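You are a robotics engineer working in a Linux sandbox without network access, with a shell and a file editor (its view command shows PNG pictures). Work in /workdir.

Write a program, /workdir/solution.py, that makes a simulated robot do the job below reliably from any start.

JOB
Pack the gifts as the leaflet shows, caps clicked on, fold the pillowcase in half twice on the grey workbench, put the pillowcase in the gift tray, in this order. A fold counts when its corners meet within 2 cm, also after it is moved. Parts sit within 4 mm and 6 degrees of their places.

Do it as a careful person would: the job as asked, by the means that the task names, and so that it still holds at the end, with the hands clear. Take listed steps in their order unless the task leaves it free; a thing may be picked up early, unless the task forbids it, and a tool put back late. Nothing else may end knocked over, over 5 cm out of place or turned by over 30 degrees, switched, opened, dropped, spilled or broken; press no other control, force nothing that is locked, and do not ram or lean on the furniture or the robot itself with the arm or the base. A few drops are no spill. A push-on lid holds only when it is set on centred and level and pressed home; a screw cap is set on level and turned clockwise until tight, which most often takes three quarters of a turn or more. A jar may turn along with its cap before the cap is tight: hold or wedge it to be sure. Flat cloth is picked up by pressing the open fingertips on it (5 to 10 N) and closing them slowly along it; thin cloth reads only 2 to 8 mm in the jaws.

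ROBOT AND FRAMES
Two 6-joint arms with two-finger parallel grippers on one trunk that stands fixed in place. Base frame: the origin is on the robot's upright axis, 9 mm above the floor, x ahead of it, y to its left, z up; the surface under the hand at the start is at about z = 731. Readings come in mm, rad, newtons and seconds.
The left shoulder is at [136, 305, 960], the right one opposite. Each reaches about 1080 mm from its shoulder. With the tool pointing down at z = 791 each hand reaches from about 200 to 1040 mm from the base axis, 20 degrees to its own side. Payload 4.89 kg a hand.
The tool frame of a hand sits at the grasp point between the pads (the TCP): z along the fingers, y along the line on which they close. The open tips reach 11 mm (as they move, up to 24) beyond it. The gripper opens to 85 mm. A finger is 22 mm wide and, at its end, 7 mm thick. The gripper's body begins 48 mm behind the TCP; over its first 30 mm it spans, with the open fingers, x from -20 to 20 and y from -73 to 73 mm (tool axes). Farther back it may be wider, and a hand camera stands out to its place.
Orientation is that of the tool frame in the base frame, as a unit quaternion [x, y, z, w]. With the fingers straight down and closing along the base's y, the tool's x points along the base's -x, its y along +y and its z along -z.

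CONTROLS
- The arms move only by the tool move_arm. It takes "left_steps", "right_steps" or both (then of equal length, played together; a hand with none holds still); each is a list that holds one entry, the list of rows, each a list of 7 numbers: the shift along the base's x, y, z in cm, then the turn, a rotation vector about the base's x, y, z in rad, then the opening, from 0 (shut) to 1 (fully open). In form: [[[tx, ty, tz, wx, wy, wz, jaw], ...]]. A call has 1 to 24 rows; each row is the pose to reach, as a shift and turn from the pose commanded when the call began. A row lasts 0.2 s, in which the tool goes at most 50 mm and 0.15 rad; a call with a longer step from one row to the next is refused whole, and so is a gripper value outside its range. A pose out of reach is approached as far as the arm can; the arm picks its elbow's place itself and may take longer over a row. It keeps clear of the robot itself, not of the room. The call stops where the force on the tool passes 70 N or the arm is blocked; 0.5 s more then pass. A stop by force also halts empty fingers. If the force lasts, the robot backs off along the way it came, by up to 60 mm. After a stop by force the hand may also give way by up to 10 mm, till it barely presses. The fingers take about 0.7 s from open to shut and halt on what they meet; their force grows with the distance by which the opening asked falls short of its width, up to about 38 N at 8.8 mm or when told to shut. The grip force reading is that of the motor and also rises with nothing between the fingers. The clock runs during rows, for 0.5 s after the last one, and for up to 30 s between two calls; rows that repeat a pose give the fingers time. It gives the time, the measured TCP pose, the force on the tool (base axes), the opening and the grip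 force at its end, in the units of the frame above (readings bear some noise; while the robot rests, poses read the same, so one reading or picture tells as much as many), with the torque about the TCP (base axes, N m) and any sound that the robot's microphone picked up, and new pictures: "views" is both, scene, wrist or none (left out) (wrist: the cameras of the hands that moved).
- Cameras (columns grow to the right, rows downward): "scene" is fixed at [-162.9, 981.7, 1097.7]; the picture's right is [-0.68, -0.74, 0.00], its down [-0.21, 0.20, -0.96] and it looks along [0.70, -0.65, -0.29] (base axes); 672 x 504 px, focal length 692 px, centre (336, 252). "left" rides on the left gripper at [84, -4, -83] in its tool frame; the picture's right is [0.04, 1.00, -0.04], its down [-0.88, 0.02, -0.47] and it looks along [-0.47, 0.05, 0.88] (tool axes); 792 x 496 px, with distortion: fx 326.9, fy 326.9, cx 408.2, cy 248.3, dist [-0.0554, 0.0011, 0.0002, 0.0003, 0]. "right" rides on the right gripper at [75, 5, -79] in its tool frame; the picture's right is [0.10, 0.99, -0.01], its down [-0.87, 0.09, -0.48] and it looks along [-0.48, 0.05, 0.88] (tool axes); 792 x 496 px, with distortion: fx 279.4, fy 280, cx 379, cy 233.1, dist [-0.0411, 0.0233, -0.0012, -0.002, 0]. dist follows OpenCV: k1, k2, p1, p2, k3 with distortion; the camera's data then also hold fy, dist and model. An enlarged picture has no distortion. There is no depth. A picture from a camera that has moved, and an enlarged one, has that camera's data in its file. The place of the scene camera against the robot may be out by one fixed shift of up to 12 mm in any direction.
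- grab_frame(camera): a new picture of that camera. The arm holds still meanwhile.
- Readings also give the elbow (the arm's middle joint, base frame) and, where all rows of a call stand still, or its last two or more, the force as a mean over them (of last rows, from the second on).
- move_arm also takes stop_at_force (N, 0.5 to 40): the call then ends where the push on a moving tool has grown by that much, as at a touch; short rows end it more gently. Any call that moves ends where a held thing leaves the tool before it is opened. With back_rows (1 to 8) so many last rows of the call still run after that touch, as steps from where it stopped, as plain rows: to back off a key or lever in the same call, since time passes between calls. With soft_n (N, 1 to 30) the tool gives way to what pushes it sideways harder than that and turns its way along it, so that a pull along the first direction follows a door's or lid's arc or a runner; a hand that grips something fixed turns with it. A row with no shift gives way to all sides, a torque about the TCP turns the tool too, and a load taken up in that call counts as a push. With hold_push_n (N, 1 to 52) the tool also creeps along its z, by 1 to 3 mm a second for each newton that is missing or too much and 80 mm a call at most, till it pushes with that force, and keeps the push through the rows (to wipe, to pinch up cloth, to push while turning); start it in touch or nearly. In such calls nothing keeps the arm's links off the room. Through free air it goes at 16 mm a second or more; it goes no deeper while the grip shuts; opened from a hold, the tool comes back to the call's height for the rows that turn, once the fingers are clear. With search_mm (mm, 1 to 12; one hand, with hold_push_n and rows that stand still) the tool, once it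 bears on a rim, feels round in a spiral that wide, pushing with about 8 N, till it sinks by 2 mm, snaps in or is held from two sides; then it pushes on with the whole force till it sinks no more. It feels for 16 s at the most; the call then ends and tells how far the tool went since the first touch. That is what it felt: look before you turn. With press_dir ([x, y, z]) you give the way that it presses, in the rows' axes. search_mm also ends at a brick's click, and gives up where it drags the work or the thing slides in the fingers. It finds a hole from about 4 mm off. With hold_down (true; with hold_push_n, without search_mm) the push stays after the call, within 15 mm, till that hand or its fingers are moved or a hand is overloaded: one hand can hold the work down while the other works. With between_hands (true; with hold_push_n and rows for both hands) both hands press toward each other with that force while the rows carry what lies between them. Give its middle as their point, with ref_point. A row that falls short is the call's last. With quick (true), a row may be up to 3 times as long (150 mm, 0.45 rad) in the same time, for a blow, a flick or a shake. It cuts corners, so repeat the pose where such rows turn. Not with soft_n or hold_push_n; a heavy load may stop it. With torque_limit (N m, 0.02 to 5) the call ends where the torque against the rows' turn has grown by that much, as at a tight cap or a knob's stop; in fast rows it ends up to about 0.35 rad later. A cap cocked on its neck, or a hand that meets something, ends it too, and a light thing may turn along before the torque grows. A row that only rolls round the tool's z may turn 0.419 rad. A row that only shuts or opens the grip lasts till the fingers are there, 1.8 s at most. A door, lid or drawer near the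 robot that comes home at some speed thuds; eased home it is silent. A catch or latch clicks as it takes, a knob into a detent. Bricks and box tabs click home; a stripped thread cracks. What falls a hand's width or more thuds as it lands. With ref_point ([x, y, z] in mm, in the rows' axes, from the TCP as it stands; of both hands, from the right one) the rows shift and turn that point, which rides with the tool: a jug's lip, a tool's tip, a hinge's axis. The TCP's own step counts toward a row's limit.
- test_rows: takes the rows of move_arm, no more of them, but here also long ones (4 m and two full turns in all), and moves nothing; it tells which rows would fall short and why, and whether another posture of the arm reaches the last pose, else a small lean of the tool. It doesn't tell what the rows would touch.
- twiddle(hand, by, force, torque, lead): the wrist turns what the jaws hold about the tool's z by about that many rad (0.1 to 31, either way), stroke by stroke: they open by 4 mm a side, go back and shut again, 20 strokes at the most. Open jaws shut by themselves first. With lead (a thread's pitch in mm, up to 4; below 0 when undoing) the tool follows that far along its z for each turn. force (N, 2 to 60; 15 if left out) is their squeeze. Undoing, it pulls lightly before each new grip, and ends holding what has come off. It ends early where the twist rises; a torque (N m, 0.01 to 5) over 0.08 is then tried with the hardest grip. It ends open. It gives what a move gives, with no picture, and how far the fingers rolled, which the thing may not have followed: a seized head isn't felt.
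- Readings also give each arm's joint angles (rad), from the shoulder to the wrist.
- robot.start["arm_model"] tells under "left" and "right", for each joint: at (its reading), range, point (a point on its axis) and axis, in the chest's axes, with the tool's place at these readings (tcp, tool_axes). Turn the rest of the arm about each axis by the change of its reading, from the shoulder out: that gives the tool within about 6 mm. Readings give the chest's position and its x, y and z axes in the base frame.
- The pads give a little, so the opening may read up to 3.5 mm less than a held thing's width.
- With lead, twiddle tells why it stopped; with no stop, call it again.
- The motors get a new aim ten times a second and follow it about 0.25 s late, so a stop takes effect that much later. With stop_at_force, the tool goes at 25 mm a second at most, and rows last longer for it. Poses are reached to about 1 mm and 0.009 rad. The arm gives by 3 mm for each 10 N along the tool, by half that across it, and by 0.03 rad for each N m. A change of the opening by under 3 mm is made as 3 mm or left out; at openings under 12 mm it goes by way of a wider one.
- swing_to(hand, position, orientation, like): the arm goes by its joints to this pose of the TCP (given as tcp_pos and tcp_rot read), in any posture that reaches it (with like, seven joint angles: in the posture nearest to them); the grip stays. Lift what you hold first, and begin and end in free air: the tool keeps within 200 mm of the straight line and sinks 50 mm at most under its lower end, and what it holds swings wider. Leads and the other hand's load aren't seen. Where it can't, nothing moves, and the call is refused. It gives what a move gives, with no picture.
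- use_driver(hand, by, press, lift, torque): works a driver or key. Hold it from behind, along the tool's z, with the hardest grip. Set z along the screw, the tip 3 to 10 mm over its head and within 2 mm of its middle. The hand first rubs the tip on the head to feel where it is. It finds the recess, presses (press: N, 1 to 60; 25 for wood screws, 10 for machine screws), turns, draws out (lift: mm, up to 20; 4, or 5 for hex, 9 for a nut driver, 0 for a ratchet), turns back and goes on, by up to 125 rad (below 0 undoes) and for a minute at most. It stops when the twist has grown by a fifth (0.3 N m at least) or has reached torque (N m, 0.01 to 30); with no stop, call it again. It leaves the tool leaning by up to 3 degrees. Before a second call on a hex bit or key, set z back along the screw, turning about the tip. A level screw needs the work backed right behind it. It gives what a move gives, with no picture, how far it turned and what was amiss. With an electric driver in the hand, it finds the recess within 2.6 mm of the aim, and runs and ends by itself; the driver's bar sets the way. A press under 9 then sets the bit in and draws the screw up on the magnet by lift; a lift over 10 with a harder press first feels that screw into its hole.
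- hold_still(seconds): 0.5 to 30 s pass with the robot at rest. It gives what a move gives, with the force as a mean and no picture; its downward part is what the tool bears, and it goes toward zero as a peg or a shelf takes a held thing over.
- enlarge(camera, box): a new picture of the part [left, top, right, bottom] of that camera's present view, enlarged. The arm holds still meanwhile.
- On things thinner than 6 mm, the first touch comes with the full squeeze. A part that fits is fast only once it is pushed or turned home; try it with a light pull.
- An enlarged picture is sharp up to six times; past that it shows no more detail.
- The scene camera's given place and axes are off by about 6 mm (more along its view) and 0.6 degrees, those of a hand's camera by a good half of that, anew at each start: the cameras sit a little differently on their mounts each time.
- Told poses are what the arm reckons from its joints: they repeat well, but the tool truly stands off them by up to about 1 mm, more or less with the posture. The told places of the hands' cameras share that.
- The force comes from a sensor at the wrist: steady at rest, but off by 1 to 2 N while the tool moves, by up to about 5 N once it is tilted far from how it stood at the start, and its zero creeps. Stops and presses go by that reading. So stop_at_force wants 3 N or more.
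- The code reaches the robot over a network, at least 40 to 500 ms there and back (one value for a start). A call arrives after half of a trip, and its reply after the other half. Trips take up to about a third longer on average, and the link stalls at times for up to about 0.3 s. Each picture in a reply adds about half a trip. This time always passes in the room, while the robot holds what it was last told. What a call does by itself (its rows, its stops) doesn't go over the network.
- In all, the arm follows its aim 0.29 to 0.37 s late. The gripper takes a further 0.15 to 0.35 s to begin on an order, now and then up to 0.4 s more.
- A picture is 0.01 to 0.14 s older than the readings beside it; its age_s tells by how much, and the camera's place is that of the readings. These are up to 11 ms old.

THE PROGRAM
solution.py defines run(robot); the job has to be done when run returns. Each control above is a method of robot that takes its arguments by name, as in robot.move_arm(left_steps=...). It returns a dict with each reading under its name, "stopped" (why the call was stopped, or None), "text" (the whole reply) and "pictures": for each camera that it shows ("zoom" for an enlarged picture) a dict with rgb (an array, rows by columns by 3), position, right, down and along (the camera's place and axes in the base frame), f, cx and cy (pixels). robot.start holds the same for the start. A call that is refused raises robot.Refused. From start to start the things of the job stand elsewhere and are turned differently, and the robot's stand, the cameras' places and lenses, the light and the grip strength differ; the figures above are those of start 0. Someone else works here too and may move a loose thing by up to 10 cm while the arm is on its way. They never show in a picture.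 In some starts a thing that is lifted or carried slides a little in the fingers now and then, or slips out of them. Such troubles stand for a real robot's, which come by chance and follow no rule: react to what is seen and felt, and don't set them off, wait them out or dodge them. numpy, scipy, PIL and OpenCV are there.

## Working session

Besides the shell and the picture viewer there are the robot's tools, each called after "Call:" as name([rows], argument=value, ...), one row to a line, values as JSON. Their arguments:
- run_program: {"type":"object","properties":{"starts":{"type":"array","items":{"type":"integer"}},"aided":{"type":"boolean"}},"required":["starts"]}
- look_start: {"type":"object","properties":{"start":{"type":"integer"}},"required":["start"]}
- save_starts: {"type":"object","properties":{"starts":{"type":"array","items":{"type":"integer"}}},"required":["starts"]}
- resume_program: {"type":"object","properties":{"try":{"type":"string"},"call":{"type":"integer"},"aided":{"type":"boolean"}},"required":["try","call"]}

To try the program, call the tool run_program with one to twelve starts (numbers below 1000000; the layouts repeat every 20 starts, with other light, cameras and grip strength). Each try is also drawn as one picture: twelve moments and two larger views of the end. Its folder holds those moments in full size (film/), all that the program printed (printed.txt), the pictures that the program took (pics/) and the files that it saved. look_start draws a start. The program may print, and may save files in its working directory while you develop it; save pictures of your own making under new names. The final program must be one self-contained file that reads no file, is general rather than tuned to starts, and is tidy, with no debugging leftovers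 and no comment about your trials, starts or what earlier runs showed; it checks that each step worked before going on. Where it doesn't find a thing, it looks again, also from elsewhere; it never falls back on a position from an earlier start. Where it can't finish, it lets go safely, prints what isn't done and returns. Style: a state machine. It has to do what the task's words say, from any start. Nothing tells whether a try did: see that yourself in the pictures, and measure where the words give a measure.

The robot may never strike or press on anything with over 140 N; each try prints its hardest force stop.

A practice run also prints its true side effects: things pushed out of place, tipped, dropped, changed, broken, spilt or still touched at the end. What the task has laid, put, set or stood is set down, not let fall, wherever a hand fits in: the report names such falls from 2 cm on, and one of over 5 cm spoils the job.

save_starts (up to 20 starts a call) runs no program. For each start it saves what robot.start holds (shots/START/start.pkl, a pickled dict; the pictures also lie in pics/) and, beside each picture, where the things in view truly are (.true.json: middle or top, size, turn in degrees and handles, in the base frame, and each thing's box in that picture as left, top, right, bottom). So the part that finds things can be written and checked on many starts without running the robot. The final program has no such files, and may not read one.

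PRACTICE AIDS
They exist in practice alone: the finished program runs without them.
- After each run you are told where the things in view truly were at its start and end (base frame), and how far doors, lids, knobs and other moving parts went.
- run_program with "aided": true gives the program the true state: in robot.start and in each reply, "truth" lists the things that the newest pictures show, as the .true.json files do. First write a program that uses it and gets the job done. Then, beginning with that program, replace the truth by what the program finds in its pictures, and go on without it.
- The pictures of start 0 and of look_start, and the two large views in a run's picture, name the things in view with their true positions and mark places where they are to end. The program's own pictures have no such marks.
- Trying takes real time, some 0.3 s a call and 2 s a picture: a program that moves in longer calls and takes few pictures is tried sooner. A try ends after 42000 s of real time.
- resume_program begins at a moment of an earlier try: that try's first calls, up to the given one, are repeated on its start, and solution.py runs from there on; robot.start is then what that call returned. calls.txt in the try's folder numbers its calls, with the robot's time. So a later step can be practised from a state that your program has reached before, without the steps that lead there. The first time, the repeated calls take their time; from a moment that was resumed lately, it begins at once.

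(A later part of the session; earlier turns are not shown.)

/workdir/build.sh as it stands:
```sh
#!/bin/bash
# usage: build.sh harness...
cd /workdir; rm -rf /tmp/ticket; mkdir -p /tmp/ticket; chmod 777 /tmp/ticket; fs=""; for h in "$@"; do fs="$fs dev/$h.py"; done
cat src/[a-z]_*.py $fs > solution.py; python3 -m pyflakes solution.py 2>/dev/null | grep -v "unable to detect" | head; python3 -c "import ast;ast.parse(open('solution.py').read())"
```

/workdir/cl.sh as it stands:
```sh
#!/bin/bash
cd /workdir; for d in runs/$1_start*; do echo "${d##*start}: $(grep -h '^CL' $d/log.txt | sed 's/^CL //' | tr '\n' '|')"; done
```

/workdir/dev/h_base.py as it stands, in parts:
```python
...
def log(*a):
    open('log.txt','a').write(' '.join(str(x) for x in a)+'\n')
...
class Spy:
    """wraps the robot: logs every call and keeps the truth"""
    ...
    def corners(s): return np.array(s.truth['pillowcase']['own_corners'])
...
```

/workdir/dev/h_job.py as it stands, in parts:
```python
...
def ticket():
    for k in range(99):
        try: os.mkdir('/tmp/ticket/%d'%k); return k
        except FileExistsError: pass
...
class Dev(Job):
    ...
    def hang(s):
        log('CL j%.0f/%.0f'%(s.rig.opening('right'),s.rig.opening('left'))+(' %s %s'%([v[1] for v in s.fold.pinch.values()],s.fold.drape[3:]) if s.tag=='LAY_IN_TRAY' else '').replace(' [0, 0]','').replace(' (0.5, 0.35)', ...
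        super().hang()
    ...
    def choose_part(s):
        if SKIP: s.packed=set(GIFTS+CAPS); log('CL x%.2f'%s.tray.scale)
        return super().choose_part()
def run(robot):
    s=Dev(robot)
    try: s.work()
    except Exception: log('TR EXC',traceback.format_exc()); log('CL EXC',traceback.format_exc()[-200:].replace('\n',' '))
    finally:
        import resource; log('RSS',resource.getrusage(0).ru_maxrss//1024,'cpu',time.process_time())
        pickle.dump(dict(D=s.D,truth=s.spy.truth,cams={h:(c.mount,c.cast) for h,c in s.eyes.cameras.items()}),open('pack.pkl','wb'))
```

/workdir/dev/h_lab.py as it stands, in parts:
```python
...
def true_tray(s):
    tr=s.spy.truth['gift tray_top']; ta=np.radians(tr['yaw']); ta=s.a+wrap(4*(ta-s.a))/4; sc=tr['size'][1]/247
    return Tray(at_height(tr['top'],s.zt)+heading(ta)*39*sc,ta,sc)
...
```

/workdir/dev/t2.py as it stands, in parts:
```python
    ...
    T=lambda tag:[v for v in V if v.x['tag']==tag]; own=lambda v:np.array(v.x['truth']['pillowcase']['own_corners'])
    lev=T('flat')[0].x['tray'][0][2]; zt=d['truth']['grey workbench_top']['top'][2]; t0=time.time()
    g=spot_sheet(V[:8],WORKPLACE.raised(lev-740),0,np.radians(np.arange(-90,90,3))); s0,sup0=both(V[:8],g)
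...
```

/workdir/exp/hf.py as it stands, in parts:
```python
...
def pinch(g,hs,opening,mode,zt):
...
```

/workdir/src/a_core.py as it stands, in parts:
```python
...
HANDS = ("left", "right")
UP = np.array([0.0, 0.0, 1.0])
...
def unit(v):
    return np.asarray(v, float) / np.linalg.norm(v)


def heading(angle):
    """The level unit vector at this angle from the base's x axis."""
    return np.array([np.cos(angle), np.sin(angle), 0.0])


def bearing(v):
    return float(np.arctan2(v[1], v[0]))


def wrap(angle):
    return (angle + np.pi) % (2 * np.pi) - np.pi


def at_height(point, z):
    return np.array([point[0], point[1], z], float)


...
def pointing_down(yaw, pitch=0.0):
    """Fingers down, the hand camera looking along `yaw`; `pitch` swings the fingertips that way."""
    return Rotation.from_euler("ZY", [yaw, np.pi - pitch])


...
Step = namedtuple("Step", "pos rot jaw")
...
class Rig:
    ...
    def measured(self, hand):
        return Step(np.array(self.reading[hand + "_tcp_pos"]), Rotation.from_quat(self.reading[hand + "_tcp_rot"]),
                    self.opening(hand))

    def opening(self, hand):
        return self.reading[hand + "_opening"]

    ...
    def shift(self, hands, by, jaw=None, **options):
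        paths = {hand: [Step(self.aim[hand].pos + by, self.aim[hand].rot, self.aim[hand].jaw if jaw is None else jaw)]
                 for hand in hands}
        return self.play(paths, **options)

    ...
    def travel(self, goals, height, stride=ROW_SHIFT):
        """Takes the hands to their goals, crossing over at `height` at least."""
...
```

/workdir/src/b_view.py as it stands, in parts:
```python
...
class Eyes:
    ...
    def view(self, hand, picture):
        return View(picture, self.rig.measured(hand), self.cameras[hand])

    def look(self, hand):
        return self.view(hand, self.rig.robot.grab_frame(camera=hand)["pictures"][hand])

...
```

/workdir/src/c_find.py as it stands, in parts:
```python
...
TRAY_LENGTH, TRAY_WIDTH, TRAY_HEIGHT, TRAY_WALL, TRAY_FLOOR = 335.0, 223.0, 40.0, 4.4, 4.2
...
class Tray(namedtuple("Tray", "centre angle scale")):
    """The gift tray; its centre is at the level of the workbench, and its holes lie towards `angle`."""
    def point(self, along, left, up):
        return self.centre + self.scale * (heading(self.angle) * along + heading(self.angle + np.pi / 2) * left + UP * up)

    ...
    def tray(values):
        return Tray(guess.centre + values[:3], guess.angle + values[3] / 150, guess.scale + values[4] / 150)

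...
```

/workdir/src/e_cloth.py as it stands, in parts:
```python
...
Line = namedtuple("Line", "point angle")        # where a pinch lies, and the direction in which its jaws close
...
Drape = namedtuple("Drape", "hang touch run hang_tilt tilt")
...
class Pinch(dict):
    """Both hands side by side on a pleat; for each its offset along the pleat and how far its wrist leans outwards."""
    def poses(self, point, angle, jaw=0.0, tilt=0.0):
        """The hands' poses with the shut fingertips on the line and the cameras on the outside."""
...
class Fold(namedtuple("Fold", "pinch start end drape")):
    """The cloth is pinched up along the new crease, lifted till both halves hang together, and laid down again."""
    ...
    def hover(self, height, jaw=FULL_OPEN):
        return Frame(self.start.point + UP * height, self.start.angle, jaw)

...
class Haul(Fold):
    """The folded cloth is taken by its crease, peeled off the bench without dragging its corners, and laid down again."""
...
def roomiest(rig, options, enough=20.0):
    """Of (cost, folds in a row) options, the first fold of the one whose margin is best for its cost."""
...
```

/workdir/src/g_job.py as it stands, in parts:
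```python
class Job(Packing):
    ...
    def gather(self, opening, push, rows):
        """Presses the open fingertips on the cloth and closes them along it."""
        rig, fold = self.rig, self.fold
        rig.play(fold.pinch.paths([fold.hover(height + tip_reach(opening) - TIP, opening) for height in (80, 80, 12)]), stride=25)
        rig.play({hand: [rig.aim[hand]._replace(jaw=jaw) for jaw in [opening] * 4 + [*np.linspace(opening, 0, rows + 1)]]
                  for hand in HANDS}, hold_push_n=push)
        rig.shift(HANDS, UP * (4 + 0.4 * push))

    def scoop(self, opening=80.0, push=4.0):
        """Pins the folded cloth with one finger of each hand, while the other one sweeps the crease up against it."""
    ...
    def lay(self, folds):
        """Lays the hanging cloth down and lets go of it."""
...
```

```bash
cd /workdir && for r in 035 036 037 038 039 040 041; do ./cl.sh $r | sed -E "s/^([0-9]+):.*pleat ([^|]*)\|f2 ([^z]*)z[^G]*(G[0-9]+).*/$r \1 \2 | \3\4/" | grep " | "; done | sort -t G -k2 -n | awk '{print $1"_"$2,$3,$4,$5,$(NF-3),$(NF-2),$(NF-1),$NF}' | paste - - | column -t; ./cl.sh 040 | sed -E 's/ z[0-9]+ h[0-9]+ a[0-9]+//g; s/pleat[^|]*\|//' | cut -c1-260;  ./cl.sh 041 | sed -E 's/ z[0-9]+ h[0-9]+ a[0-9]+//g; s/pleat[^|]*\|//; s/dn[^|]*\|//' | cut -c1-260 | tail -7
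```

```text
0: 88 4|f2 11,-2 10,-4 1,3 G12|j5/4 12,-2 11,-2 2,5 G13|re 13,-1 10,1 6,11 G14|j5/7 12,0 10,1 6,11 G13|re 16,0 7,8 1,16 G22|j5/3 14,-2 8,7 4,14 G19|tray 16,0 15,6 15,6 G17|s1.00|
1: 108 4|f2 14,17 10,21 0,26 G26|j2/3 14,16 10,21 1,26 G26|re 41,-69 26,-62 14,6 G81|j10/4 39,-62 24,-55 11,13 G81|re 34,-83 45,-81 5,8 G98|j4/4 40,-79 51,-75 15,14 G96|tray 35,-94 10,-105 4,23 G128|s0.94|
11: 98 4|f2 14,-3 9,-2 1,4 G15|j4/10 21,-6 21,-7 13,0 G23|re 24,-14 28,-8 26,-3 G29|j4/4 29,-18 33,-12 32,-7 G35|re 33,-19 34,-9 43,-3 G43|j4/4 34,-20 35,-9 44,-3 G44|tray 31,-17 42,-8 33,-7 G44|s0.95|
13: 88 9|f2 12,12 5,21 0,27 G27|j11/4 13,11 4,18 -2,23 G24|re 13,10 5,20 5,26 G27|j11/8 13,8 6,18 4,25 G26|re 16,11 7,26 8,31 G32|j11/9 15,11 7,26 9,31 G33|tray 73,-115 61,-144 33,16 G162|s1.07|
14: 98 4|f2 15,2 5,3 -2,11 G19|j5/10 15,3 5,4 -2,13 G20|re 17,2 6,9 10,12 G17|j5/4 16,3 3,20 7,24 G26|re 16,2 0,24 17,24 G30|j5/8 16,3 1,27 17,26 G32|tray 25,4 14,24 32,24 G41|s0.98|
15: 88 4|f2 14,-5 7,-3 2,3 G15|j8/9 16,-4 10,-1 5,6 G16|re 16,-5 8,4 12,8 G16|j10/3 16,-5 9,5 11,10 G16|re 17,-7 13,5 19,7 G21|j5/4 16,-5 11,7 16,9 G20|tray 16,-7 11,5 16,4 G18|s0.93|
17: 98 9|f2 9,0 4,-8 -2,0 G11|j7/8 16,0 13,-7 7,0 G17|re 15,-3 13,-9 7,-1 G17|j4/4 33,-5 31,-10 25,-1 G34|re 18,-4 14,-4 11,8 G18|j4/6 33,-4 30,-3 27,10 G33|tray 33,44 30,48 26,63 G69|s1.03|
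19: 88 9|f2 13,2 6,2 0,7 G14|j14/4 13,1 7,1 1,7 G13|re 14,1 11,6 7,10 G14|j13/4 15,1 12,6 8,9 G15|re 8,5 19,-3 52,-20 G56|j10/4 8,5 17,-3 48,-18 G51|tray 16,1 24,-6 68,-28 G73|s0.94|
3: 108 9|f2 14,0 13,-11 -1,0 G18|j5/3 16,1 15,-10 2,0 G19|re 22,1 24,-4 -8,-1 G32|j2/64 22,1 24,-4 -8,-1 G32|EXC Trouble('stopped in row 3 (left hand): the force on the tool passed its limit at 85 N (the readings are from after the stop); the commanded pose is
4: 108 4|miss|f2 15,-5 4,2 1,6 G18|j10/3 12,-3 2,8 -1,12 G20|re 81,-99 60,-41 1,15 G139|j3/0 106,-118 89,-58 28,0 G159|re 111,-120 119,-57 -6,31 G191|j0/25 106,-123 114,-61 -6,31 G190|EXC Slipped('what was held slipped out of the fingers') 1736|
5: 98 9|f2 10,-1 6,-5 2,1 G10|j5/4 12,-2 8,-5 3,1 G12|re 18,-1 11,-3 18,-24 G30|j10/4 18,-1 11,-3 17,-23 G28|re 46,-82 10,-65 18,-37 G94|j9/4 50,-82 23,-65 28,-37 G96|tray 45,-143 22,-133 32,-41 G149|s1.09|
8: 108 9|f2 15,-3 11,-10 3,-2 G16|j4/3 17,-3 17,-13 9,-5 G22|re 20,-3 21,-11 16,-5 G24|j3/4 26,-5 26,-13 22,-6 G29|re 67,-50 62,-57 30,-16 G84|j3/3 66,-45 63,-54 29,-13 G83|tray 66,-194 37,-206 25,-12 G210|s1.00|
15: 0 -25 78 7|strip0 6,-1 5,3|f2 11,-1 4,3 -1,6 G14|j8/10 15,-2 7,3 2,5 G16|re 15,-6 12,1 9,5 G17|j7/10 17,-5 13,2 10,6 G18|tray 16,-7 12,0 -14,-4 G37|s0.93|
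17: 0 0 85 4|strip0 6,1 6,2|f2 12,-2 5,3 -1,8 G17|j11/10 13,-2 7,3 1,8 G17|re 13,0 11,0 9,5 G13|j11/4 12,2 10,2 8,7 G12|tray 14,0 10,6 8,11 G15|s1.03|
19: 0 0 78 7|strip0 8,-1 8,0|f2 15,-1 6,4 -1,9 G19|j6/4 14,1 6,6 -3,12 G20|re 13,0 6,6 5,10 G13|j6/9 14,0 7,6 6,11 G14|tray 13,3 10,8 13,11 G18|s0.94|
3: -0.025 0 85 4|strip0 6,-1 6,2|f2 15,-1 9,2 2,8 G16|j10/4 15,0 9,3 2,9 G16|re 14,2 10,3 7,10 G14|j11/4 13,1 10,3 7,10 G13|tray 15,1 12,6 11,12 G17|s1.06|
4: -0.012 0 85 4|strip0 4,0 4,5|f2 12,-2 2,7 -1,12 G19|j10/8 15,-2 5,6 1,11 G19|re 16,-3 12,2 9,10 G16|j7/4 15,-4 11,2 8,9 G16|tray 17,-5 10,1 14,3 G18|s0.94|
5: -0.04 0 78 7|strip0 6,0 7,1|f2 15,-2 6,4 0,11 G20|j9/4 16,-3 6,3 1,11 G21|re 17,-3 13,3 7,9 G17|j6/6 16,-3 13,2 9,9 G16|tray 23,-1 29,3 27,6 G29|s1.09|
8: 0 -25 85 4|strip0 5,0 6,3|f2 14,0 5,4 -4,11 G21|j10/3 15,-1 5,4 -3,10 G21|re 15,-1 10,2 10,10 G15|j10/4 14,-2 9,1 9,9 G15|tray 16,-2 12,3 12,10 G16|s1.00|bash: column: command not found
```

```bash
cd /workdir && grep -l flip dev/h_k*.py; for r in 035 036 037 038 039 040 041; do ./cl.sh $r | sed -E "s/^([0-9]+):.*pleat ([^|g]*)[^|]*\|f2 ([^z]*)z[^G]*(G[0-9]+).*/${r:1}_\1 \2: \3\4/" | grep " : "; done | paste -d'|' - - -
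```

```text
dev/h_k6.py
37_0 L-2 D10 j4/3 : 15,0 6,7 -1,14 G22|37_1 L-5 D6 j4/3 : 15,-2 6,1 -1,5 G18|37_11 L-4 D5 j4/3 : 14,-3 6,4 2,9 G17
37_13 L-4 D7 j5/3 : 12,-2 7,3 0,9 G17|37_14 L-6 D6 j5/4 : 15,0 6,5 -5,10 G22|37_15 L-0 D7 j4/4 : 13,-3 7,-15 1,-10 G17
37_17 L-4 D7 j4/9 : 11,-2 5,-5 0,-2 G13|37_2 L-3 D3 j5/3 : 16,-3 6,-1 -5,8 G23|37_3 L6 D14 j5/3 : 15,0 12,-1 7,7 G15
37_5 L-3 D5 j4/3 : 14,1 5,-1 -2,10 G19|37_7 L-4 D6 j4/3 : 14,-3 7,5 1,9 G17|37_8 L5 D12 j4/3 : 16,1 10,-13 3,-4 G16
40_0 L7 D11 j7/4 : 11,-2 10,-4 1,3 G12|40_1 L-11 D4 j4/4 : 14,17 10,21 0,26 G26|40_11 L2 D10 j4/4 : 14,-3 9,-2 1,4 G15
40_13 L-18 D-1 j5/3 : 12,12 5,21 0,27 G27|40_14 L-2 D7 j5/4 : 15,2 5,3 -2,11 G19|40_15 L-3 D7 j4/4 : 14,-5 7,-3 2,3 G15
40_17 L-2 D11 j4/4 : 9,0 4,-8 -2,0 G11|40_19 L-2 D8 j7/4 : 13,2 6,2 0,7 G14|40_3 L3 D9 j5/4 : 14,0 13,-11 -1,0 G18
40_4 L-1 D9 j4/3 : 15,-5 4,2 1,6 G18|40_5 L-2 D7 j5/3 : 10,-1 6,-5 2,1 G10|40_8 L5 D11 j4/4 : 15,-3 11,-10 3,-2 G16
41_0 L-6 D8 j4/3 : 16,-4 7,1 -2,8 G21|41_1 L-3 D9 j4/3 : 15,-2 8,4 0,10 G19|41_11 L-5 D7 j4/3 : 14,-1 5,3 -3,10 G21
41_13 L-8 D6 j7/3 : 12,-2 8,4 0,10 G18|41_14 L7 D12 j5/3 : 7,3 5,-7 -5,2 G13|41_15 L-6 D5 j4/3 : 11,-1 4,3 -1,6 G14
41_17 L-5 D6 j4/4 : 12,-2 5,3 -1,8 G17|41_19 L-4 D9 j6/4 : 15,-1 6,4 -1,9 G19|41_3 L-3 D7 j5/4 : 15,-1 9,2 2,8 G16
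41_4 L-4 D12 j4/4 : 12,-2 2,7 -1,12 G19|41_5 L-7 D5 j5/3 : 15,-2 6,4 0,11 G20|41_8 L-5 D9 j4/3 : 14,0 5,4 -4,11 G21
```

```bash
cd /workdir && cat > dev/h_fast.py <<'E'

import pickle,traceback,os
def ticket():
    for k in range(99):
        try: os.mkdir('/tmp/ticket/%d'%k); return k
        except FileExistsError: pass
def pts(Q): return ' '.join('%d,%d'%(round(q[0]),round(q[1])) for q in Q)
class Fast(Job):
    def __init__(s,robot,side=1):
        s.spy=spy=Spy(robot); super().__init__(spy); s.D=[]; s.i=ticket(); s.side=side; view=s.eyes.view; s.tag=''
        def keep(hand,p):
            m=s.rig.measured(hand); q=dict(p); q['jpg']=cv2.imencode('.jpg',q.pop('rgb'),[1,97,cv2.IMWRITE_JPEG_SAMPLING_FACTOR,cv2.IMWRITE_JPEG_SAMPLING_FACTOR_444])[1]
            s.D.append(dict(tag=s.tag,n=spy.n,hand=hand,pic=q,tcp=m.pos,rot=m.rot.as_quat(),jaw=m.jaw,truth=dict(spy.truth),zoom=p.get('dist') is None,tray=tuple(s.tray),side=s.side,sheet=s.sheet and tuple(s.sheet),fold=s.fold and (tuple(s.fold.start),tuple(s.fold.end))))
            return view(hand,p)
        s.eyes.view=keep
        s.zt=zt=spy.truth['grey workbench_top']['top'][2]; C=spy.corners(); s.a=a=bearing(C[2]+C[3]-C[0]-C[1]); s.place=Line(at_height(C.mean(0),zt),a)
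        tr=spy.truth['gift tray_top']; ta=np.radians(tr['yaw']); ta=a+wrap(4*(ta-a))/4; sc=tr['size'][1]/247
        s.tray=Tray(at_height(tr['top'],zt)+heading(ta)*39*sc,ta,sc)
    @property
    def hs(s): return ('right','left')[::s.side]      # open-edge hand, crease hand
    def rest(s): s.rig.travel({h:Step(np.array([380.0,540.0 if h=='left' else -540.0,s.zt+300]),pointing_down(0),85) for h in HANDS},s.zt+250)
    def shot(s,tag,hands=None):
        s.tag=tag; return [s.eyes.look(h) for h in hands or s.hs[:1]]
    def gap(s):
        C=s.spy.corners(); return np.linalg.norm(C[:,None]-C[None],axis=2).max()
    def axes(s,t): return np.array([-heading(t),s.side*heading(t+np.pi/2)]).T
    def C(s):
        C=s.spy.corners(); return C if s.side>0 else C[[1,0,3,2]]
    def rep(s,tag,t,hands=None):
        s.shot(tag,hands); C=s.C(); log('CL',tag,pts((C[:3]-C[3])@s.axes(t)),'G%.0f'%s.gap())
    def jaws(s): return 'j%.0f/%.0f'%tuple(s.rig.opening(h) for h in s.hs)
    def begin(s,fold):
        s.fold=fold; s.rig.travel(fold.pinch.poses(*fold.hover(80)),s.zt+130)
    def sure(s,*a):
        for k in range(3):
            s.gather(*a)
            if min(s.rig.opening(h) for h in HANDS)>1: return
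            log('CL miss'); s.rig.shift(HANDS,UP*5,a[0]); s.rig.shift(HANDS,UP*40); st=s.fold.start; s.fold=s.fold._replace(start=st._replace(point=st.point+heading(st.angle)*1.5))
    def plan1(s,off=0,inset=22):
        P,d=s.place,205; A,L=heading(P.angle),heading(P.angle+np.pi/2); pinch=Pinch(left=(inset-151,0),right=(151-inset,0)); opts=[]
        for run,ht,back,turn in itertools.product((1.23,1.08),(.5,.65,.8),(20,0,35),np.radians([66,58,74,50])):
            an=P.angle+np.pi-turn*s.side; cr,sd=heading(an),heading(an+s.side*np.pi/2); mid=P.point-A*back-L*25*s.side; oe=mid-cr*d/2
            oh=back+abs(cr@A)*d/2+abs(sd@A)*151-d
            opts.append((max(oh,0)+(ht-.5)*20+(1.23-run)*40,[Fold(pinch,Line(P.point+A*off,P.angle+np.pi),Line(mid+cr*d/2,an),Drape(d,d,d*run,ht,.5)),s.plan2(oe,bearing(sd),Line(oe+sd*60,bearing(sd)))]))
        return roomiest(s.rig,opts,30)
    def pair(s,a,b,sa=0,sb=0): return Pinch(zip(s.hs,[(-a*s.side,sa),(-b*s.side,sb)]))
    def plan2(s,mid,t,end,a=23,b=152): return Fold(s.pair(a,b),Line(mid,t),end,Drape(150,150,210,.5,.5))
    def fold1(s,**k):
        s.rest(); f=s.plan1(**k); s.begin(f); s.sure(48,8,1); s.hang(); s.lay(1); s.shot('strip'); C=s.C(); u=unit(C[0]+C[3]-C[1]-C[2])
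        log('CL',pts((C[:2]-C[:1:-1])@s.axes(bearing(-u))))
    def stack_line(s):
        P=s.place; return Line(P.point-heading(P.angle)*120-heading(P.angle+np.pi/2)*97*s.side,P.angle+np.pi)
    def start2(s,off=-2,dl=0,**k):
        C=s.C(); t=bearing(C[1]+C[2]-C[0]-C[3]); s.end=s.stack_line(); s.begin(s.plan2(at_height(C.mean(0),s.zt)+heading(t)*off,t+dl*s.side,s.end,**k))
    def fold2(s,**k):
        s.start2(**k); s.sure(75,14,4); j=s.jaws(); s.hang(); s.rep(j,s.end.angle); s.lay(2); s.rep('f2',s.end.angle)
    def grip_line(s,L):
        C=s.C(); e=s.end; out=heading(e.angle); log('CL @'+pts([((C[2]+C[3])/2-e.point)@s.axes(e.angle)]))
        return Line(e.point+out*(((C[2]+C[3])/2-e.point)@out+L+5),e.angle)
    def tray_line(s,wall=80):
        tr=s.tray; return Line(tr.point(-163,0,TRAY_FLOOR)+heading(tr.angle)*wall-heading(tr.angle+np.pi/2)*s.side*min(97,107*tr.scale-14)+UP*2,tr.angle+np.pi)
    def plan3(s,start,end,run,a=22,b=165):
        return roomiest(s.rig,[(30*(l+r)+15*(abs(ht-.5)+abs(t-.35)),[Haul(s.pair(a,b,*(r,l)[::s.side]),start,end,Drape(163,108,run,ht,t))])
                               for l,r,ht,t in itertools.product((0,.15,.3,.45),(0,.15),(.5,.3,.7),(.35,.2,.05))])
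    def to_tray(s,L=85):
        f=s.plan3(s.grip_line(L),s.tray_line(),247*s.tray.scale-112); s.begin(f); s.scoop(); j=s.jaws(); s.hang(); s.rep(j,f.end.angle); s.lay(2); s.rep('tray',f.end.angle)
        log('CL x%.2f'%s.tray.scale+(' %s %s'%([v[1] for v in f.pinch.values()],f.drape[3:])).replace(' [0, 0]','').replace(' (0.5, 0.35)',''))
def run(robot):
    s=Fast(robot)
    try: trial(s)
    except Exception as e: log('CL EXC',repr(e)[:150],traceback.extract_tb(e.__traceback__)[-1].lineno)
    finally: pickle.dump(dict(D=s.D,truth=s.spy.truth,cams={h:(c.mount,c.cast) for h,c in s.eyes.cameras.items()}),open('pack.pkl','wb'))
E
cat > dev/x2.py <<'E'
def trial(s):
    s.side=-1; off=[-2,0,2,-4][s.i%4]; log('CL',off)
    s.fold1(); s.fold2(off=off); s.to_tray()
E
./build.sh h_base h_fast x2
```

```text
(no output)
```

Call:
run_program(starts=[0,1,3,4,5,8,11,13,14,15,17,19], aided=true)

```text
start 0: the program ran to its end; ended at 97 s after 35 calls; force stops 0; side effects: none; picture: runs/043_start0/film.png
truly, at the start (base frame, mm): pillow mist bottle middle [692.0, 629.0, 791.0], turned -49.0 degrees; sleep balm jar middle [500.0, 507.0, 761.0], turned 4.0 degrees; lavender oil bottle middle [606.0, 560.0, 779.0], turned 139.0 degrees; white spray cap middle [718.0, 522.0, 753.0], turned -111.0 degrees; balm lid middle [599.0, 443.0, 747.0], turned 126.0 degrees; pillowcase middle [688.0, 191.0, 731.0], its own corners [[452.0, 298.0, 732.0], [520.0, 4.0, 732.0], [914.0, 90.0, 733.0], [846.0, 383.0, 732.0]], 100% lying open; grey workbench top [865.0, 203.0, 731.0], turned -76.0 degrees; gift tray top [715.0, -178.0, 735.0], turned -76.0 degrees; small gift board middle [616.0, 522.0, 735.0], turned -65.0 degrees
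truly, at the end (base frame, mm): pillow mist bottle middle [692.0, 629.0, 791.0], turned -49.0 degrees; sleep balm jar middle [500.0, 507.0, 761.0], turned 4.0 degrees; lavender oil bottle middle [606.0, 560.0, 779.0], turned 139.0 degrees; white spray cap middle [718.0, 522.0, 753.0], turned -111.0 degrees; balm lid middle [599.0, 443.0, 747.0], turned 126.0 degrees; pillowcase middle [702.0, -187.0, 740.0], its own corners [[768.0, -81.0, 736.0], [759.0, -87.0, 739.0], [749.0, -83.0, 741.0], [741.0, -75.0, 736.0]], 25% lying open; grey workbench top [865.0, 203.0, 731.0], turned -76.0 degrees; gift tray top [715.0, -178.0, 735.0], turned -76.0 degrees; gift tray middle [753.0, -169.0, 751.0], turned -76.0 degrees

start 1: the program ran to its end; ended at 92 s after 35 calls; force stops 0; side effects: none; picture: runs/043_start1/film.png
truly, at the start (base frame, mm): pillow mist bottle middle [639.0, 324.0, 788.0], turned 152.0 degrees; sleep balm jar middle [489.0, 311.0, 761.0], turned -63.0 degrees; lavender oil bottle middle [625.0, 209.0, 777.0], turned -41.0 degrees; white spray cap middle [753.0, 229.0, 753.0], turned 15.0 degrees; balm lid middle [709.0, 295.0, 747.0], turned -1.0 degrees; pillowcase middle [638.0, -65.0, 732.0], its own corners [[434.0, 94.0, 732.0], [431.0, -208.0, 732.0], [833.0, -218.0, 733.0], [837.0, 84.0, 732.0]], 100% lying open; grey workbench top [812.0, -96.0, 731.0], turned -90.0 degrees; gift tray top [579.0, -430.0, 735.0], turned -90.0 degrees; small gift board middle [622.0, 269.0, 735.0], turned -110.0 degrees; gift tray middle [616.0, -430.0, 750.0], turned -90.0 degrees; gift set leaflet middle [1009.0, -68.0, 858.0], turned -85.0 degrees
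truly, at the end (base frame, mm): pillow mist bottle middle [639.0, 324.0, 788.0], turned 152.0 degrees; sleep balm jar middle [489.0, 311.0, 761.0], turned -63.0 degrees; lavender oil bottle middle [625.0, 209.0, 777.0], turned -41.0 degrees; white spray cap middle [753.0, 229.0, 753.0], turned 15.0 degrees; balm lid middle [709.0, 295.0, 747.0], turned -1.0 degrees; pillowcase middle [577.0, -443.0, 741.0], its own corners [[661.0, -354.0, 736.0], [652.0, -356.0, 738.0], [647.0, -345.0, 740.0], [628.0, -347.0, 736.0]], 25% lying open; grey workbench top [812.0, -96.0, 731.0], turned -90.0 degrees; gift tray top [578.0, -434.0, 735.0], turned -90.0 degrees; gift tray middle [615.0, -433.0, 750.0], turned -90.0 degrees

start 3: the program ran to its end; ended at 104 s after 35 calls; force stops 0; side effects: none; picture: runs/043_start3/film.png
truly, at the start (base frame, mm): pillow mist bottle middle [657.0, 317.0, 798.0], turned -26.0 degrees; sleep balm jar middle [437.0, 303.0, 767.0], turned 163.0 degrees; lavender oil bottle middle [507.0, 359.0, 786.0], turned -45.0 degrees; white spray cap middle [639.0, 359.0, 758.0], turned -110.0 degrees; balm lid middle [490.0, 230.0, 752.0], turned 162.0 degrees; pillowcase middle [558.0, -12.0, 737.0], its own corners [[353.0, 146.0, 737.0], [351.0, -156.0, 737.0], [754.0, -163.0, 738.0], [756.0, 138.0, 737.0]], 100% lying open; grey workbench top [732.0, -41.0, 736.0], turned -90.0 degrees; gift tray top [497.0, -377.0, 740.0], turned -90.0 degrees; small gift board middle [562.0, 317.0, 740.0], turned -63.0 degrees; gift tray middle [539.0, -377.0, 757.0], turned -90.0 degrees
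truly, at the end (base frame, mm): pillow mist bottle middle [657.0, 317.0, 798.0], turned -26.0 degrees; sleep balm jar middle [437.0, 303.0, 767.0], turned 163.0 degrees; lavender oil bottle middle [507.0, 359.0, 786.0], turned -45.0 degrees; white spray cap middle [639.0, 359.0, 758.0], turned -110.0 degrees; balm lid middle [490.0, 230.0, 752.0], turned 162.0 degrees; pillowcase middle [478.0, -377.0, 745.0], its own corners [[573.0, -296.0, 741.0], [542.0, -282.0, 745.0], [533.0, -280.0, 746.0], [543.0, -281.0, 741.0]], 26% lying open; grey workbench top [732.0, -41.0, 736.0], turned -90.0 degrees; gift tray top [497.0, -377.0, 740.0], turned -90.0 degrees; gift tray middle [539.0, -377.0, 757.0], turned -90.0 degrees

start 4: the program ran to its end; ended at 91 s after 35 calls; force stops 0; side effects: none; picture: runs/043_start4/film.png
truly, at the start (base frame, mm): pillow mist bottle middle [480.0, 418.0, 795.0], turned -55.0 degrees; sleep balm jar middle [420.0, 324.0, 759.0], turned -165.0 degrees; lavender oil bottle middle [671.0, 408.0, 784.0], turned -78.0 degrees; white spray cap middle [567.0, 419.0, 759.0], turned 160.0 degrees; balm lid middle [593.0, 349.0, 754.0], turned -82.0 degrees; pillowcase middle [576.0, 43.0, 738.0], its own corners [[369.0, 198.0, 739.0], [372.0, -104.0, 739.0], [774.0, -105.0, 740.0], [772.0, 196.0, 739.0]], 100% lying open; grey workbench top [751.0, 16.0, 738.0], turned -89.0 degrees; gift tray top [525.0, -323.0, 742.0], turned -89.0 degrees; gift tray middle [562.0, -323.0, 757.0], turned -89.0 degrees; small gift board middle [555.0, 390.0, 742.0], turned -106.0 degrees; gift set leaflet middle [945.0, 4.0, 875.0], turned -80.0 degrees
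truly, at the end (base frame, mm): pillow mist bottle middle [480.0, 418.0, 795.0], turned -55.0 degrees; sleep balm jar middle [420.0, 324.0, 759.0], turned -165.0 degrees; lavender oil bottle middle [671.0, 408.0, 784.0], turned -78.0 degrees; white spray cap middle [567.0, 419.0, 759.0], turned 160.0 degrees; balm lid middle [593.0, 349.0, 754.0], turned -82.0 degrees; pillowcase middle [516.0, -336.0, 749.0], its own corners [[600.0, -247.0, 742.0], [587.0, -244.0, 747.0], [584.0, -239.0, 749.0], [578.0, -245.0, 742.0]], 24% lying open; grey workbench top [751.0, 16.0, 738.0], turned -89.0 degrees; gift tray top [522.0, -329.0, 742.0], turned -88.0 degrees; gift tray middle [560.0, -327.0, 757.0], turned -88.0 degrees

start 5: the program ran to its end; ended at 105 s after 35 calls; force stops 0; side effects: none; picture: runs/043_start5/film.png
truly, at the start (base frame, mm): pillow mist bottle middle [761.0, 227.0, 813.0], turned 27.0 degrees; sleep balm jar middle [575.0, 310.0, 781.0], turned -104.0 degrees; lavender oil bottle middle [538.0, 277.0, 800.0], turned -2.0 degrees; white spray cap middle [668.0, 425.0, 762.0], turned -10.0 degrees; balm lid middle [750.0, 346.0, 765.0], turned -46.0 degrees; pillowcase middle [643.0, -9.0, 749.0], its own corners [[462.0, 176.0, 749.0], [418.0, -122.0, 749.0], [815.0, -187.0, 751.0], [860.0, 111.0, 749.0]], 100% lying open; grey workbench top [811.0, -63.0, 748.0], turned -98.0 degrees; gift tray top [529.0, -362.0, 753.0], turned -98.0 degrees; small gift board middle [652.0, 311.0, 752.0], turned -101.0 degrees; gift tray middle [572.0, -368.0, 770.0], turned -98.0 degrees
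truly, at the end (base frame, mm): pillow mist bottle middle [761.0, 227.0, 813.0], turned 27.0 degrees; sleep balm jar middle [575.0, 310.0, 781.0], turned -104.0 degrees; lavender oil bottle middle [538.0, 277.0, 800.0], turned -2.0 degrees; white spray cap middle [668.0, 425.0, 762.0], turned -10.0 degrees; balm lid middle [750.0, 346.0, 765.0], turned -46.0 degrees; pillowcase middle [499.0, -363.0, 757.0], its own corners [[591.0, -275.0, 753.0], [594.0, -297.0, 756.0], [578.0, -274.0, 758.0], [575.0, -274.0, 753.0]], 27% lying open; grey workbench top [811.0, -63.0, 748.0], turned -98.0 degrees; gift tray top [529.0, -362.0, 753.0], turned -98.0 degrees; gift tray middle [572.0, -368.0, 770.0], turned -98.0 degrees

start 8: the program ran to its end; ended at 92 s after 35 calls; force stops 0; side effects: none; picture: runs/043_start8/film.png
truly, at the start (base frame, mm): pillow mist bottle middle [598.0, 461.0, 810.0], turned 132.0 degrees; sleep balm jar middle [416.0, 514.0, 777.0], turned -55.0 degrees; lavender oil bottle middle [451.0, 429.0, 798.0], turned -88.0 degrees; white spray cap middle [553.0, 418.0, 772.0], turned -125.0 degrees; balm lid middle [656.0, 378.0, 766.0], turned 75.0 degrees; pillowcase middle [612.0, 130.0, 750.0], its own corners [[399.0, 278.0, 750.0], [412.0, -23.0, 750.0], [815.0, -11.0, 752.0], [802.0, 290.0, 750.0]], 100% lying open; grey workbench top [787.0, 110.0, 750.0], turned -87.0 degrees; gift tray top [570.0, -237.0, 753.0], turned -87.0 degrees; small gift board middle [560.0, 448.0, 754.0], turned -95.0 degrees; gift tray middle [610.0, -235.0, 769.0], turned -87.0 degrees
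truly, at the end (base frame, mm): pillow mist bottle middle [598.0, 461.0, 810.0], turned 132.0 degrees; sleep balm jar middle [416.0, 514.0, 777.0], turned -55.0 degrees; lavender oil bottle middle [451.0, 429.0, 798.0], turned -88.0 degrees; white spray cap middle [553.0, 418.0, 772.0], turned -125.0 degrees; balm lid middle [656.0, 378.0, 766.0], turned 75.0 degrees; pillowcase middle [551.0, -244.0, 758.0], its own corners [[624.0, -135.0, 755.0], [613.0, -150.0, 759.0], [608.0, -147.0, 761.0], [607.0, -142.0, 754.0]], 27% lying open; grey workbench top [787.0, 110.0, 750.0], turned -87.0 degrees; gift tray top [570.0, -237.0, 753.0], turned -87.0 degrees; gift tray middle [610.0, -235.0, 769.0], turned -87.0 degrees

start 11: the program ran to its end; ended at 94 s after 35 calls; force stops 0; side effects: none; picture: runs/043_start11/film.png
truly, at the start (base frame, mm): pillow mist bottle middle [687.0, 474.0, 788.0], turned 19.0 degrees; sleep balm jar middle [471.0, 454.0, 760.0], turned -93.0 degrees; lavender oil bottle middle [604.0, 486.0, 777.0], turned 39.0 degrees; white spray cap middle [451.0, 379.0, 752.0], turned -112.0 degrees; balm lid middle [565.0, 427.0, 747.0], turned -178.0 degrees; pillowcase middle [686.0, 133.0, 731.0], its own corners [[451.0, 242.0, 731.0], [515.0, -52.0, 731.0], [910.0, 28.0, 733.0], [846.0, 323.0, 731.0]], 100% lying open; grey workbench top [862.0, 142.0, 731.0], turned -77.0 degrees; gift tray top [709.0, -236.0, 734.0], turned -77.0 degrees; small gift board middle [577.0, 457.0, 735.0], turned -77.0 degrees; gift tray middle [746.0, -228.0, 749.0], turned -77.0 degrees
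truly, at the end (base frame, mm): pillow mist bottle middle [687.0, 474.0, 788.0], turned 19.0 degrees; sleep balm jar middle [471.0, 454.0, 760.0], turned -93.0 degrees; lavender oil bottle middle [604.0, 486.0, 777.0], turned 39.0 degrees; white spray cap middle [451.0, 379.0, 752.0], turned -112.0 degrees; balm lid middle [565.0, 427.0, 747.0], turned -178.0 degrees; pillowcase middle [695.0, -254.0, 741.0], its own corners [[765.0, -154.0, 736.0], [750.0, -148.0, 740.0], [741.0, -142.0, 741.0], [750.0, -161.0, 735.0]], 25% lying open; grey workbench top [862.0, 142.0, 731.0], turned -77.0 degrees; gift tray top [708.0, -242.0, 734.0], turned -76.0 degrees; gift tray middle [744.0, -233.0, 749.0], turned -76.0 degrees

start 13: the program ran to its end; ended at 89 s after 35 calls; force stops 0; side effects: none; picture: runs/043_start13/film.png
truly, at the start (base frame, mm): pillow mist bottle middle [616.0, 467.0, 796.0], turned 94.0 degrees; sleep balm jar middle [378.0, 436.0, 765.0], turned -8.0 degrees; lavender oil bottle middle [450.0, 527.0, 784.0], turned -128.0 degrees; white spray cap middle [457.0, 462.0, 756.0], turned -153.0 degrees; balm lid middle [496.0, 393.0, 746.0], turned -2.0 degrees; pillowcase middle [614.0, 148.0, 734.0], its own corners [[378.0, 253.0, 734.0], [448.0, -41.0, 734.0], [841.0, 48.0, 735.0], [771.0, 341.0, 734.0]], 100% lying open; grey workbench top [791.0, 161.0, 733.0], turned -76.0 degrees; gift tray top [641.0, -221.0, 737.0], turned -76.0 degrees; small gift board middle [493.0, 489.0, 737.0], turned -68.0 degrees; gift tray middle [682.0, -211.0, 754.0], turned -76.0 degrees
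truly, at the end (base frame, mm): pillow mist bottle middle [616.0, 467.0, 796.0], turned 94.0 degrees; sleep balm jar middle [378.0, 436.0, 765.0], turned -8.0 degrees; lavender oil bottle middle [450.0, 527.0, 784.0], turned -128.0 degrees; white spray cap middle [457.0, 462.0, 756.0], turned -153.0 degrees; balm lid middle [496.0, 393.0, 746.0], turned -2.0 degrees; pillowcase middle [610.0, -230.0, 743.0], its own corners [[671.0, -116.0, 738.0], [659.0, -126.0, 743.0], [651.0, -123.0, 744.0], [654.0, -120.0, 738.0]], 27% lying open; grey workbench top [791.0, 161.0, 733.0], turned -76.0 degrees; gift tray top [641.0, -221.0, 737.0], turned -76.0 degrees; gift tray middle [682.0, -211.0, 754.0], turned -76.0 degrees

start 14: the program ran to its end; ended at 94 s after 35 calls; force stops 0; side effects: none; picture: runs/043_start14/film.png
truly, at the start (base frame, mm): pillow mist bottle middle [717.0, 475.0, 809.0], turned 6.0 degrees; sleep balm jar middle [439.0, 389.0, 776.0], turned 74.0 degrees; lavender oil bottle middle [626.0, 459.0, 797.0], turned 33.0 degrees; white spray cap middle [514.0, 507.0, 772.0], turned -22.0 degrees; balm lid middle [444.0, 532.0, 766.0], turned -106.0 degrees; pillowcase middle [692.0, 160.0, 750.0], its own corners [[456.0, 266.0, 750.0], [524.0, -27.0, 750.0], [917.0, 59.0, 752.0], [849.0, 353.0, 750.0]], 100% lying open; grey workbench top [868.0, 172.0, 750.0], turned -76.0 degrees; gift tray top [720.0, -208.0, 753.0], turned -76.0 degrees; small gift board middle [574.0, 502.0, 754.0], turned -77.0 degrees; gift tray middle [758.0, -199.0, 769.0], turned -76.0 degrees
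truly, at the end (base frame, mm): pillow mist bottle middle [717.0, 475.0, 809.0], turned 6.0 degrees; sleep balm jar middle [439.0, 389.0, 776.0], turned 74.0 degrees; lavender oil bottle middle [626.0, 459.0, 797.0], turned 33.0 degrees; white spray cap middle [514.0, 507.0, 772.0], turned -22.0 degrees; balm lid middle [444.0, 532.0, 766.0], turned -106.0 degrees; pillowcase middle [711.0, -216.0, 759.0], its own corners [[766.0, -111.0, 755.0], [744.0, -103.0, 758.0], [739.0, -102.0, 758.0], [766.0, -120.0, 754.0]], 25% lying open; grey workbench top [868.0, 172.0, 750.0], turned -76.0 degrees; gift tray top [720.0, -208.0, 753.0], turned -76.0 degrees; gift tray middle [758.0, -199.0, 769.0], turned -76.0 degrees

start 15: the program ran to its end; ended at 89 s after 35 calls; force stops 0; side effects: none; picture: runs/043_start15/film.png
truly, at the start (base frame, mm): pillow mist bottle middle [499.0, 318.0, 779.0], turned 36.0 degrees; sleep balm jar middle [786.0, 440.0, 751.0], turned -68.0 degrees; lavender oil bottle middle [582.0, 460.0, 776.0], turned -146.0 degrees; white spray cap middle [630.0, 378.0, 752.0], turned -155.0 degrees; balm lid middle [707.0, 410.0, 746.0], turned 17.0 degrees; pillowcase middle [627.0, 47.0, 731.0], its own corners [[441.0, 227.0, 731.0], [406.0, -73.0, 731.0], [805.0, -124.0, 733.0], [840.0, 175.0, 731.0]], 100% lying open; grey workbench top [797.0, -1.0, 731.0], turned -96.0 degrees; gift tray top [531.0, -309.0, 734.0], turned -96.0 degrees; small gift board middle [637.0, 389.0, 735.0], turned -109.0 degrees; gift tray middle [567.0, -313.0, 749.0], turned -96.0 degrees
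truly, at the end (base frame, mm): pillow mist bottle middle [499.0, 318.0, 779.0], turned 36.0 degrees; sleep balm jar middle [786.0, 440.0, 751.0], turned -68.0 degrees; lavender oil bottle middle [582.0, 460.0, 776.0], turned -146.0 degrees; white spray cap middle [630.0, 378.0, 752.0], turned -155.0 degrees; balm lid middle [707.0, 410.0, 746.0], turned 17.0 degrees; pillowcase middle [516.0, -322.0, 741.0], its own corners [[613.0, -251.0, 735.0], [598.0, -238.0, 740.0], [589.0, -228.0, 740.0], [603.0, -251.0, 735.0]], 25% lying open; grey workbench top [797.0, -1.0, 731.0], turned -96.0 degrees; gift tray top [527.0, -316.0, 734.0], turned -95.0 degrees; gift tray middle [564.0, -319.0, 749.0], turned -95.0 degrees

start 17: the program ran to its end; ended at 88 s after 35 calls; force stops 0; side effects: none; picture: runs/043_start17/film.png
truly, at the start (base frame, mm): pillow mist bottle middle [664.0, 523.0, 754.0], turned 122.0 degrees; sleep balm jar middle [415.0, 399.0, 766.0], turned 150.0 degrees; lavender oil bottle middle [636.0, 381.0, 776.0], turned 119.0 degrees; white spray cap middle [501.0, 461.0, 758.0], turned 21.0 degrees; balm lid middle [451.0, 310.0, 751.0], turned -104.0 degrees; pillowcase middle [603.0, 79.0, 735.0], its own corners [[378.0, 207.0, 736.0], [419.0, -92.0, 736.0], [818.0, -43.0, 737.0], [778.0, 256.0, 736.0]], 100% lying open; grey workbench top [780.0, 75.0, 735.0], turned -82.0 degrees; gift tray top [594.0, -291.0, 739.0], turned -82.0 degrees; small gift board middle [494.0, 405.0, 739.0], turned -60.0 degrees; gift tray middle [635.0, -285.0, 755.0], turned -82.0 degrees; gift set leaflet middle [1017.0, -106.0, 862.0], turned -73.0 degrees
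truly, at the end (base frame, mm): sleep balm jar middle [415.0, 399.0, 766.0], turned 150.0 degrees; white spray cap middle [501.0, 461.0, 758.0], turned 21.0 degrees; balm lid middle [451.0, 310.0, 751.0], turned -104.0 degrees; pillowcase middle [575.0, -299.0, 746.0], its own corners [[660.0, -210.0, 740.0], [629.0, -197.0, 744.0], [622.0, -191.0, 745.0], [642.0, -204.0, 740.0]], 27% lying open; grey workbench top [780.0, 75.0, 735.0], turned -82.0 degrees; gift tray top [594.0, -291.0, 739.0], turned -82.0 degrees; gift tray middle [635.0, -285.0, 755.0], turned -82.0 degrees

start 19: the program ran to its end; ended at 98 s after 35 calls; force stops 0; side effects: none; picture: runs/043_start19/film.png
truly, at the start (base frame, mm): pillow mist bottle middle [602.0, 481.0, 747.0], turned 3.0 degrees; sleep balm jar middle [379.0, 308.0, 755.0], turned 33.0 degrees; lavender oil bottle middle [539.0, 437.0, 768.0], turned 25.0 degrees; white spray cap middle [417.0, 389.0, 751.0], turned -164.0 degrees; balm lid middle [474.0, 436.0, 742.0], turned -97.0 degrees; pillowcase middle [576.0, 67.0, 731.0], its own corners [[359.0, 207.0, 731.0], [382.0, -94.0, 731.0], [784.0, -67.0, 732.0], [761.0, 233.0, 731.0]], 100% lying open; grey workbench top [753.0, 52.0, 730.0], turned -85.0 degrees; gift tray top [550.0, -302.0, 734.0], turned -85.0 degrees; small gift board middle [530.0, 344.0, 734.0], turned -90.0 degrees; gift tray middle [587.0, -299.0, 749.0], turned -85.0 degrees
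truly, at the end (base frame, mm): pillow mist bottle middle [602.0, 481.0, 747.0], turned 3.0 degrees; sleep balm jar middle [379.0, 308.0, 755.0], turned 33.0 degrees; lavender oil bottle middle [539.0, 437.0, 768.0], turned 25.0 degrees; white spray cap middle [417.0, 389.0, 751.0], turned -164.0 degrees; balm lid middle [474.0, 436.0, 742.0], turned -97.0 degrees; pillowcase middle [548.0, -313.0, 740.0], its own corners [[600.0, -199.0, 735.0], [610.0, -215.0, 739.0], [604.0, -210.0, 741.0], [614.0, -228.0, 735.0]], 25% lying open; grey workbench top [753.0, 52.0, 730.0], turned -85.0 degrees; gift tray top [550.0, -302.0, 734.0], turned -85.0 degrees; gift tray middle [587.0, -299.0, 749.0], turned -85.0 degrees
```

```bash
cd /workdir && ./cl.sh 043 | sort -k2 -n
```

```text
0: -4|-2,-1 -2,0|j4/4 -13,-5 -19,1 -32,3 G33|f2 4,-6 10,2 -17,2 G27|@111,-4|j4/4 -5,-6 -4,-1 -27,8 G30|tray 9,-6 19,-3 -6,10 G28|x1.00|
5: -4|0,-3 0,1|j4/4 -12,-22 -26,0 -32,2 G34|f2 17,-22 12,-1 -12,2 G38|@114,-2|j8/5 -7,-22 -13,1 -19,0 G33|tray 19,-21 13,1 -3,0 G30|x1.09|
8: -4|0,-2 0,2|j4/3 -7,-5 -41,7 -39,5 G47|f2 2,-3 14,8 -9,6 G23|@114,-3|j6/6 -5,-5 -6,10 -10,2 G24|tray 5,-3 17,11 -1,5 G21|x1.00|
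11: -2|-2,-2 -2,2|j4/3 -3,-5 -28,-8 -36,-8 G39|f2 4,-5 16,-9 -9,-5 G26|@115,-6|j12/5 -6,-12 -8,-22 -15,-20 G34|tray 7,-8 21,-17 4,-21 G27|x0.95|
13: -2|-2,0 -2,1|j4/6 -4,-5 -28,2 -31,0 G38|f2 3,-4 16,2 -4,-1 G20|@116,-4|j10/6 -2,-4 -18,3 -28,4 G32|tray 7,-5 21,2 4,2 G22|x1.07|
17: -2|-2,-2 -2,0|j10/4 -1,-3 -16,-10 -25,-4 G35|f2 2,-4 20,-12 -6,-5 G26|@115,-6|j10/11 1,-6 -31,-23 -33,-14 G65|tray 6,-7 35,-24 18,-16 G43|x1.03|
19: 0|0,-2 0,1|j4/4 -10,-5 -33,10 -34,1 G35|f2 4,-4 -14,13 -23,3 G27|@106,0|j8/7 -1,-5 -25,8 -35,-20 G47|tray 6,-6 -3,11 8,-19 G32|x0.94|
3: 0|-1,-2 -1,0|j4/6 -9,-7 -26,-22 -32,-5 G49|f2 7,-7 29,-21 -11,-5 G43|@107,-1|j10/4 -4,-3 -15,-14 -22,2 G55|tray 9,-2 40,-16 10,-1 G43|x1.06 (0.5, 0.2)|
4: 0|-1,-4 -1,1|j4/4 -4,-6 -33,-11 -33,-8 G43|f2 4,-5 17,-11 -6,-8 G23|@115,-4|j5/4 -5,-6 -30,-7 -37,-7 G41|tray 3,-5 16,-8 -6,-6 G22|x0.94|
14: 2|-1,-3 -1,1|j4/3 -4,0 -15,-17 -28,-18 G34|f2 3,-3 8,-17 -12,-12 G20|@111,-6|j6/4 -15,0 -25,-14 -34,-22 G55|tray 5,-2 24,-15 22,-24 G33|x0.98|
15: 2|-1,0 -2,0|j11/4 -5,-4 -34,-13 -32,-12 G42|f2 1,-3 17,-19 -6,-14 G26|@118,-8|j11/4 2,-7 -33,-21 -35,-22 G54|tray 10,-9 26,-20 16,-21 G34|x0.93|
1: 2|-1,-2 -2,1|j4/4 -4,-6 -20,-4 -39,-7 G40|f2 6,-6 14,-6 -17,-5 G31|@105,-3|j10/4 0,-10 -2,-8 -11,0 G29|tray 5,-11 14,-9 -19,-2 G34|x0.94 [0.15, 0]|
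```

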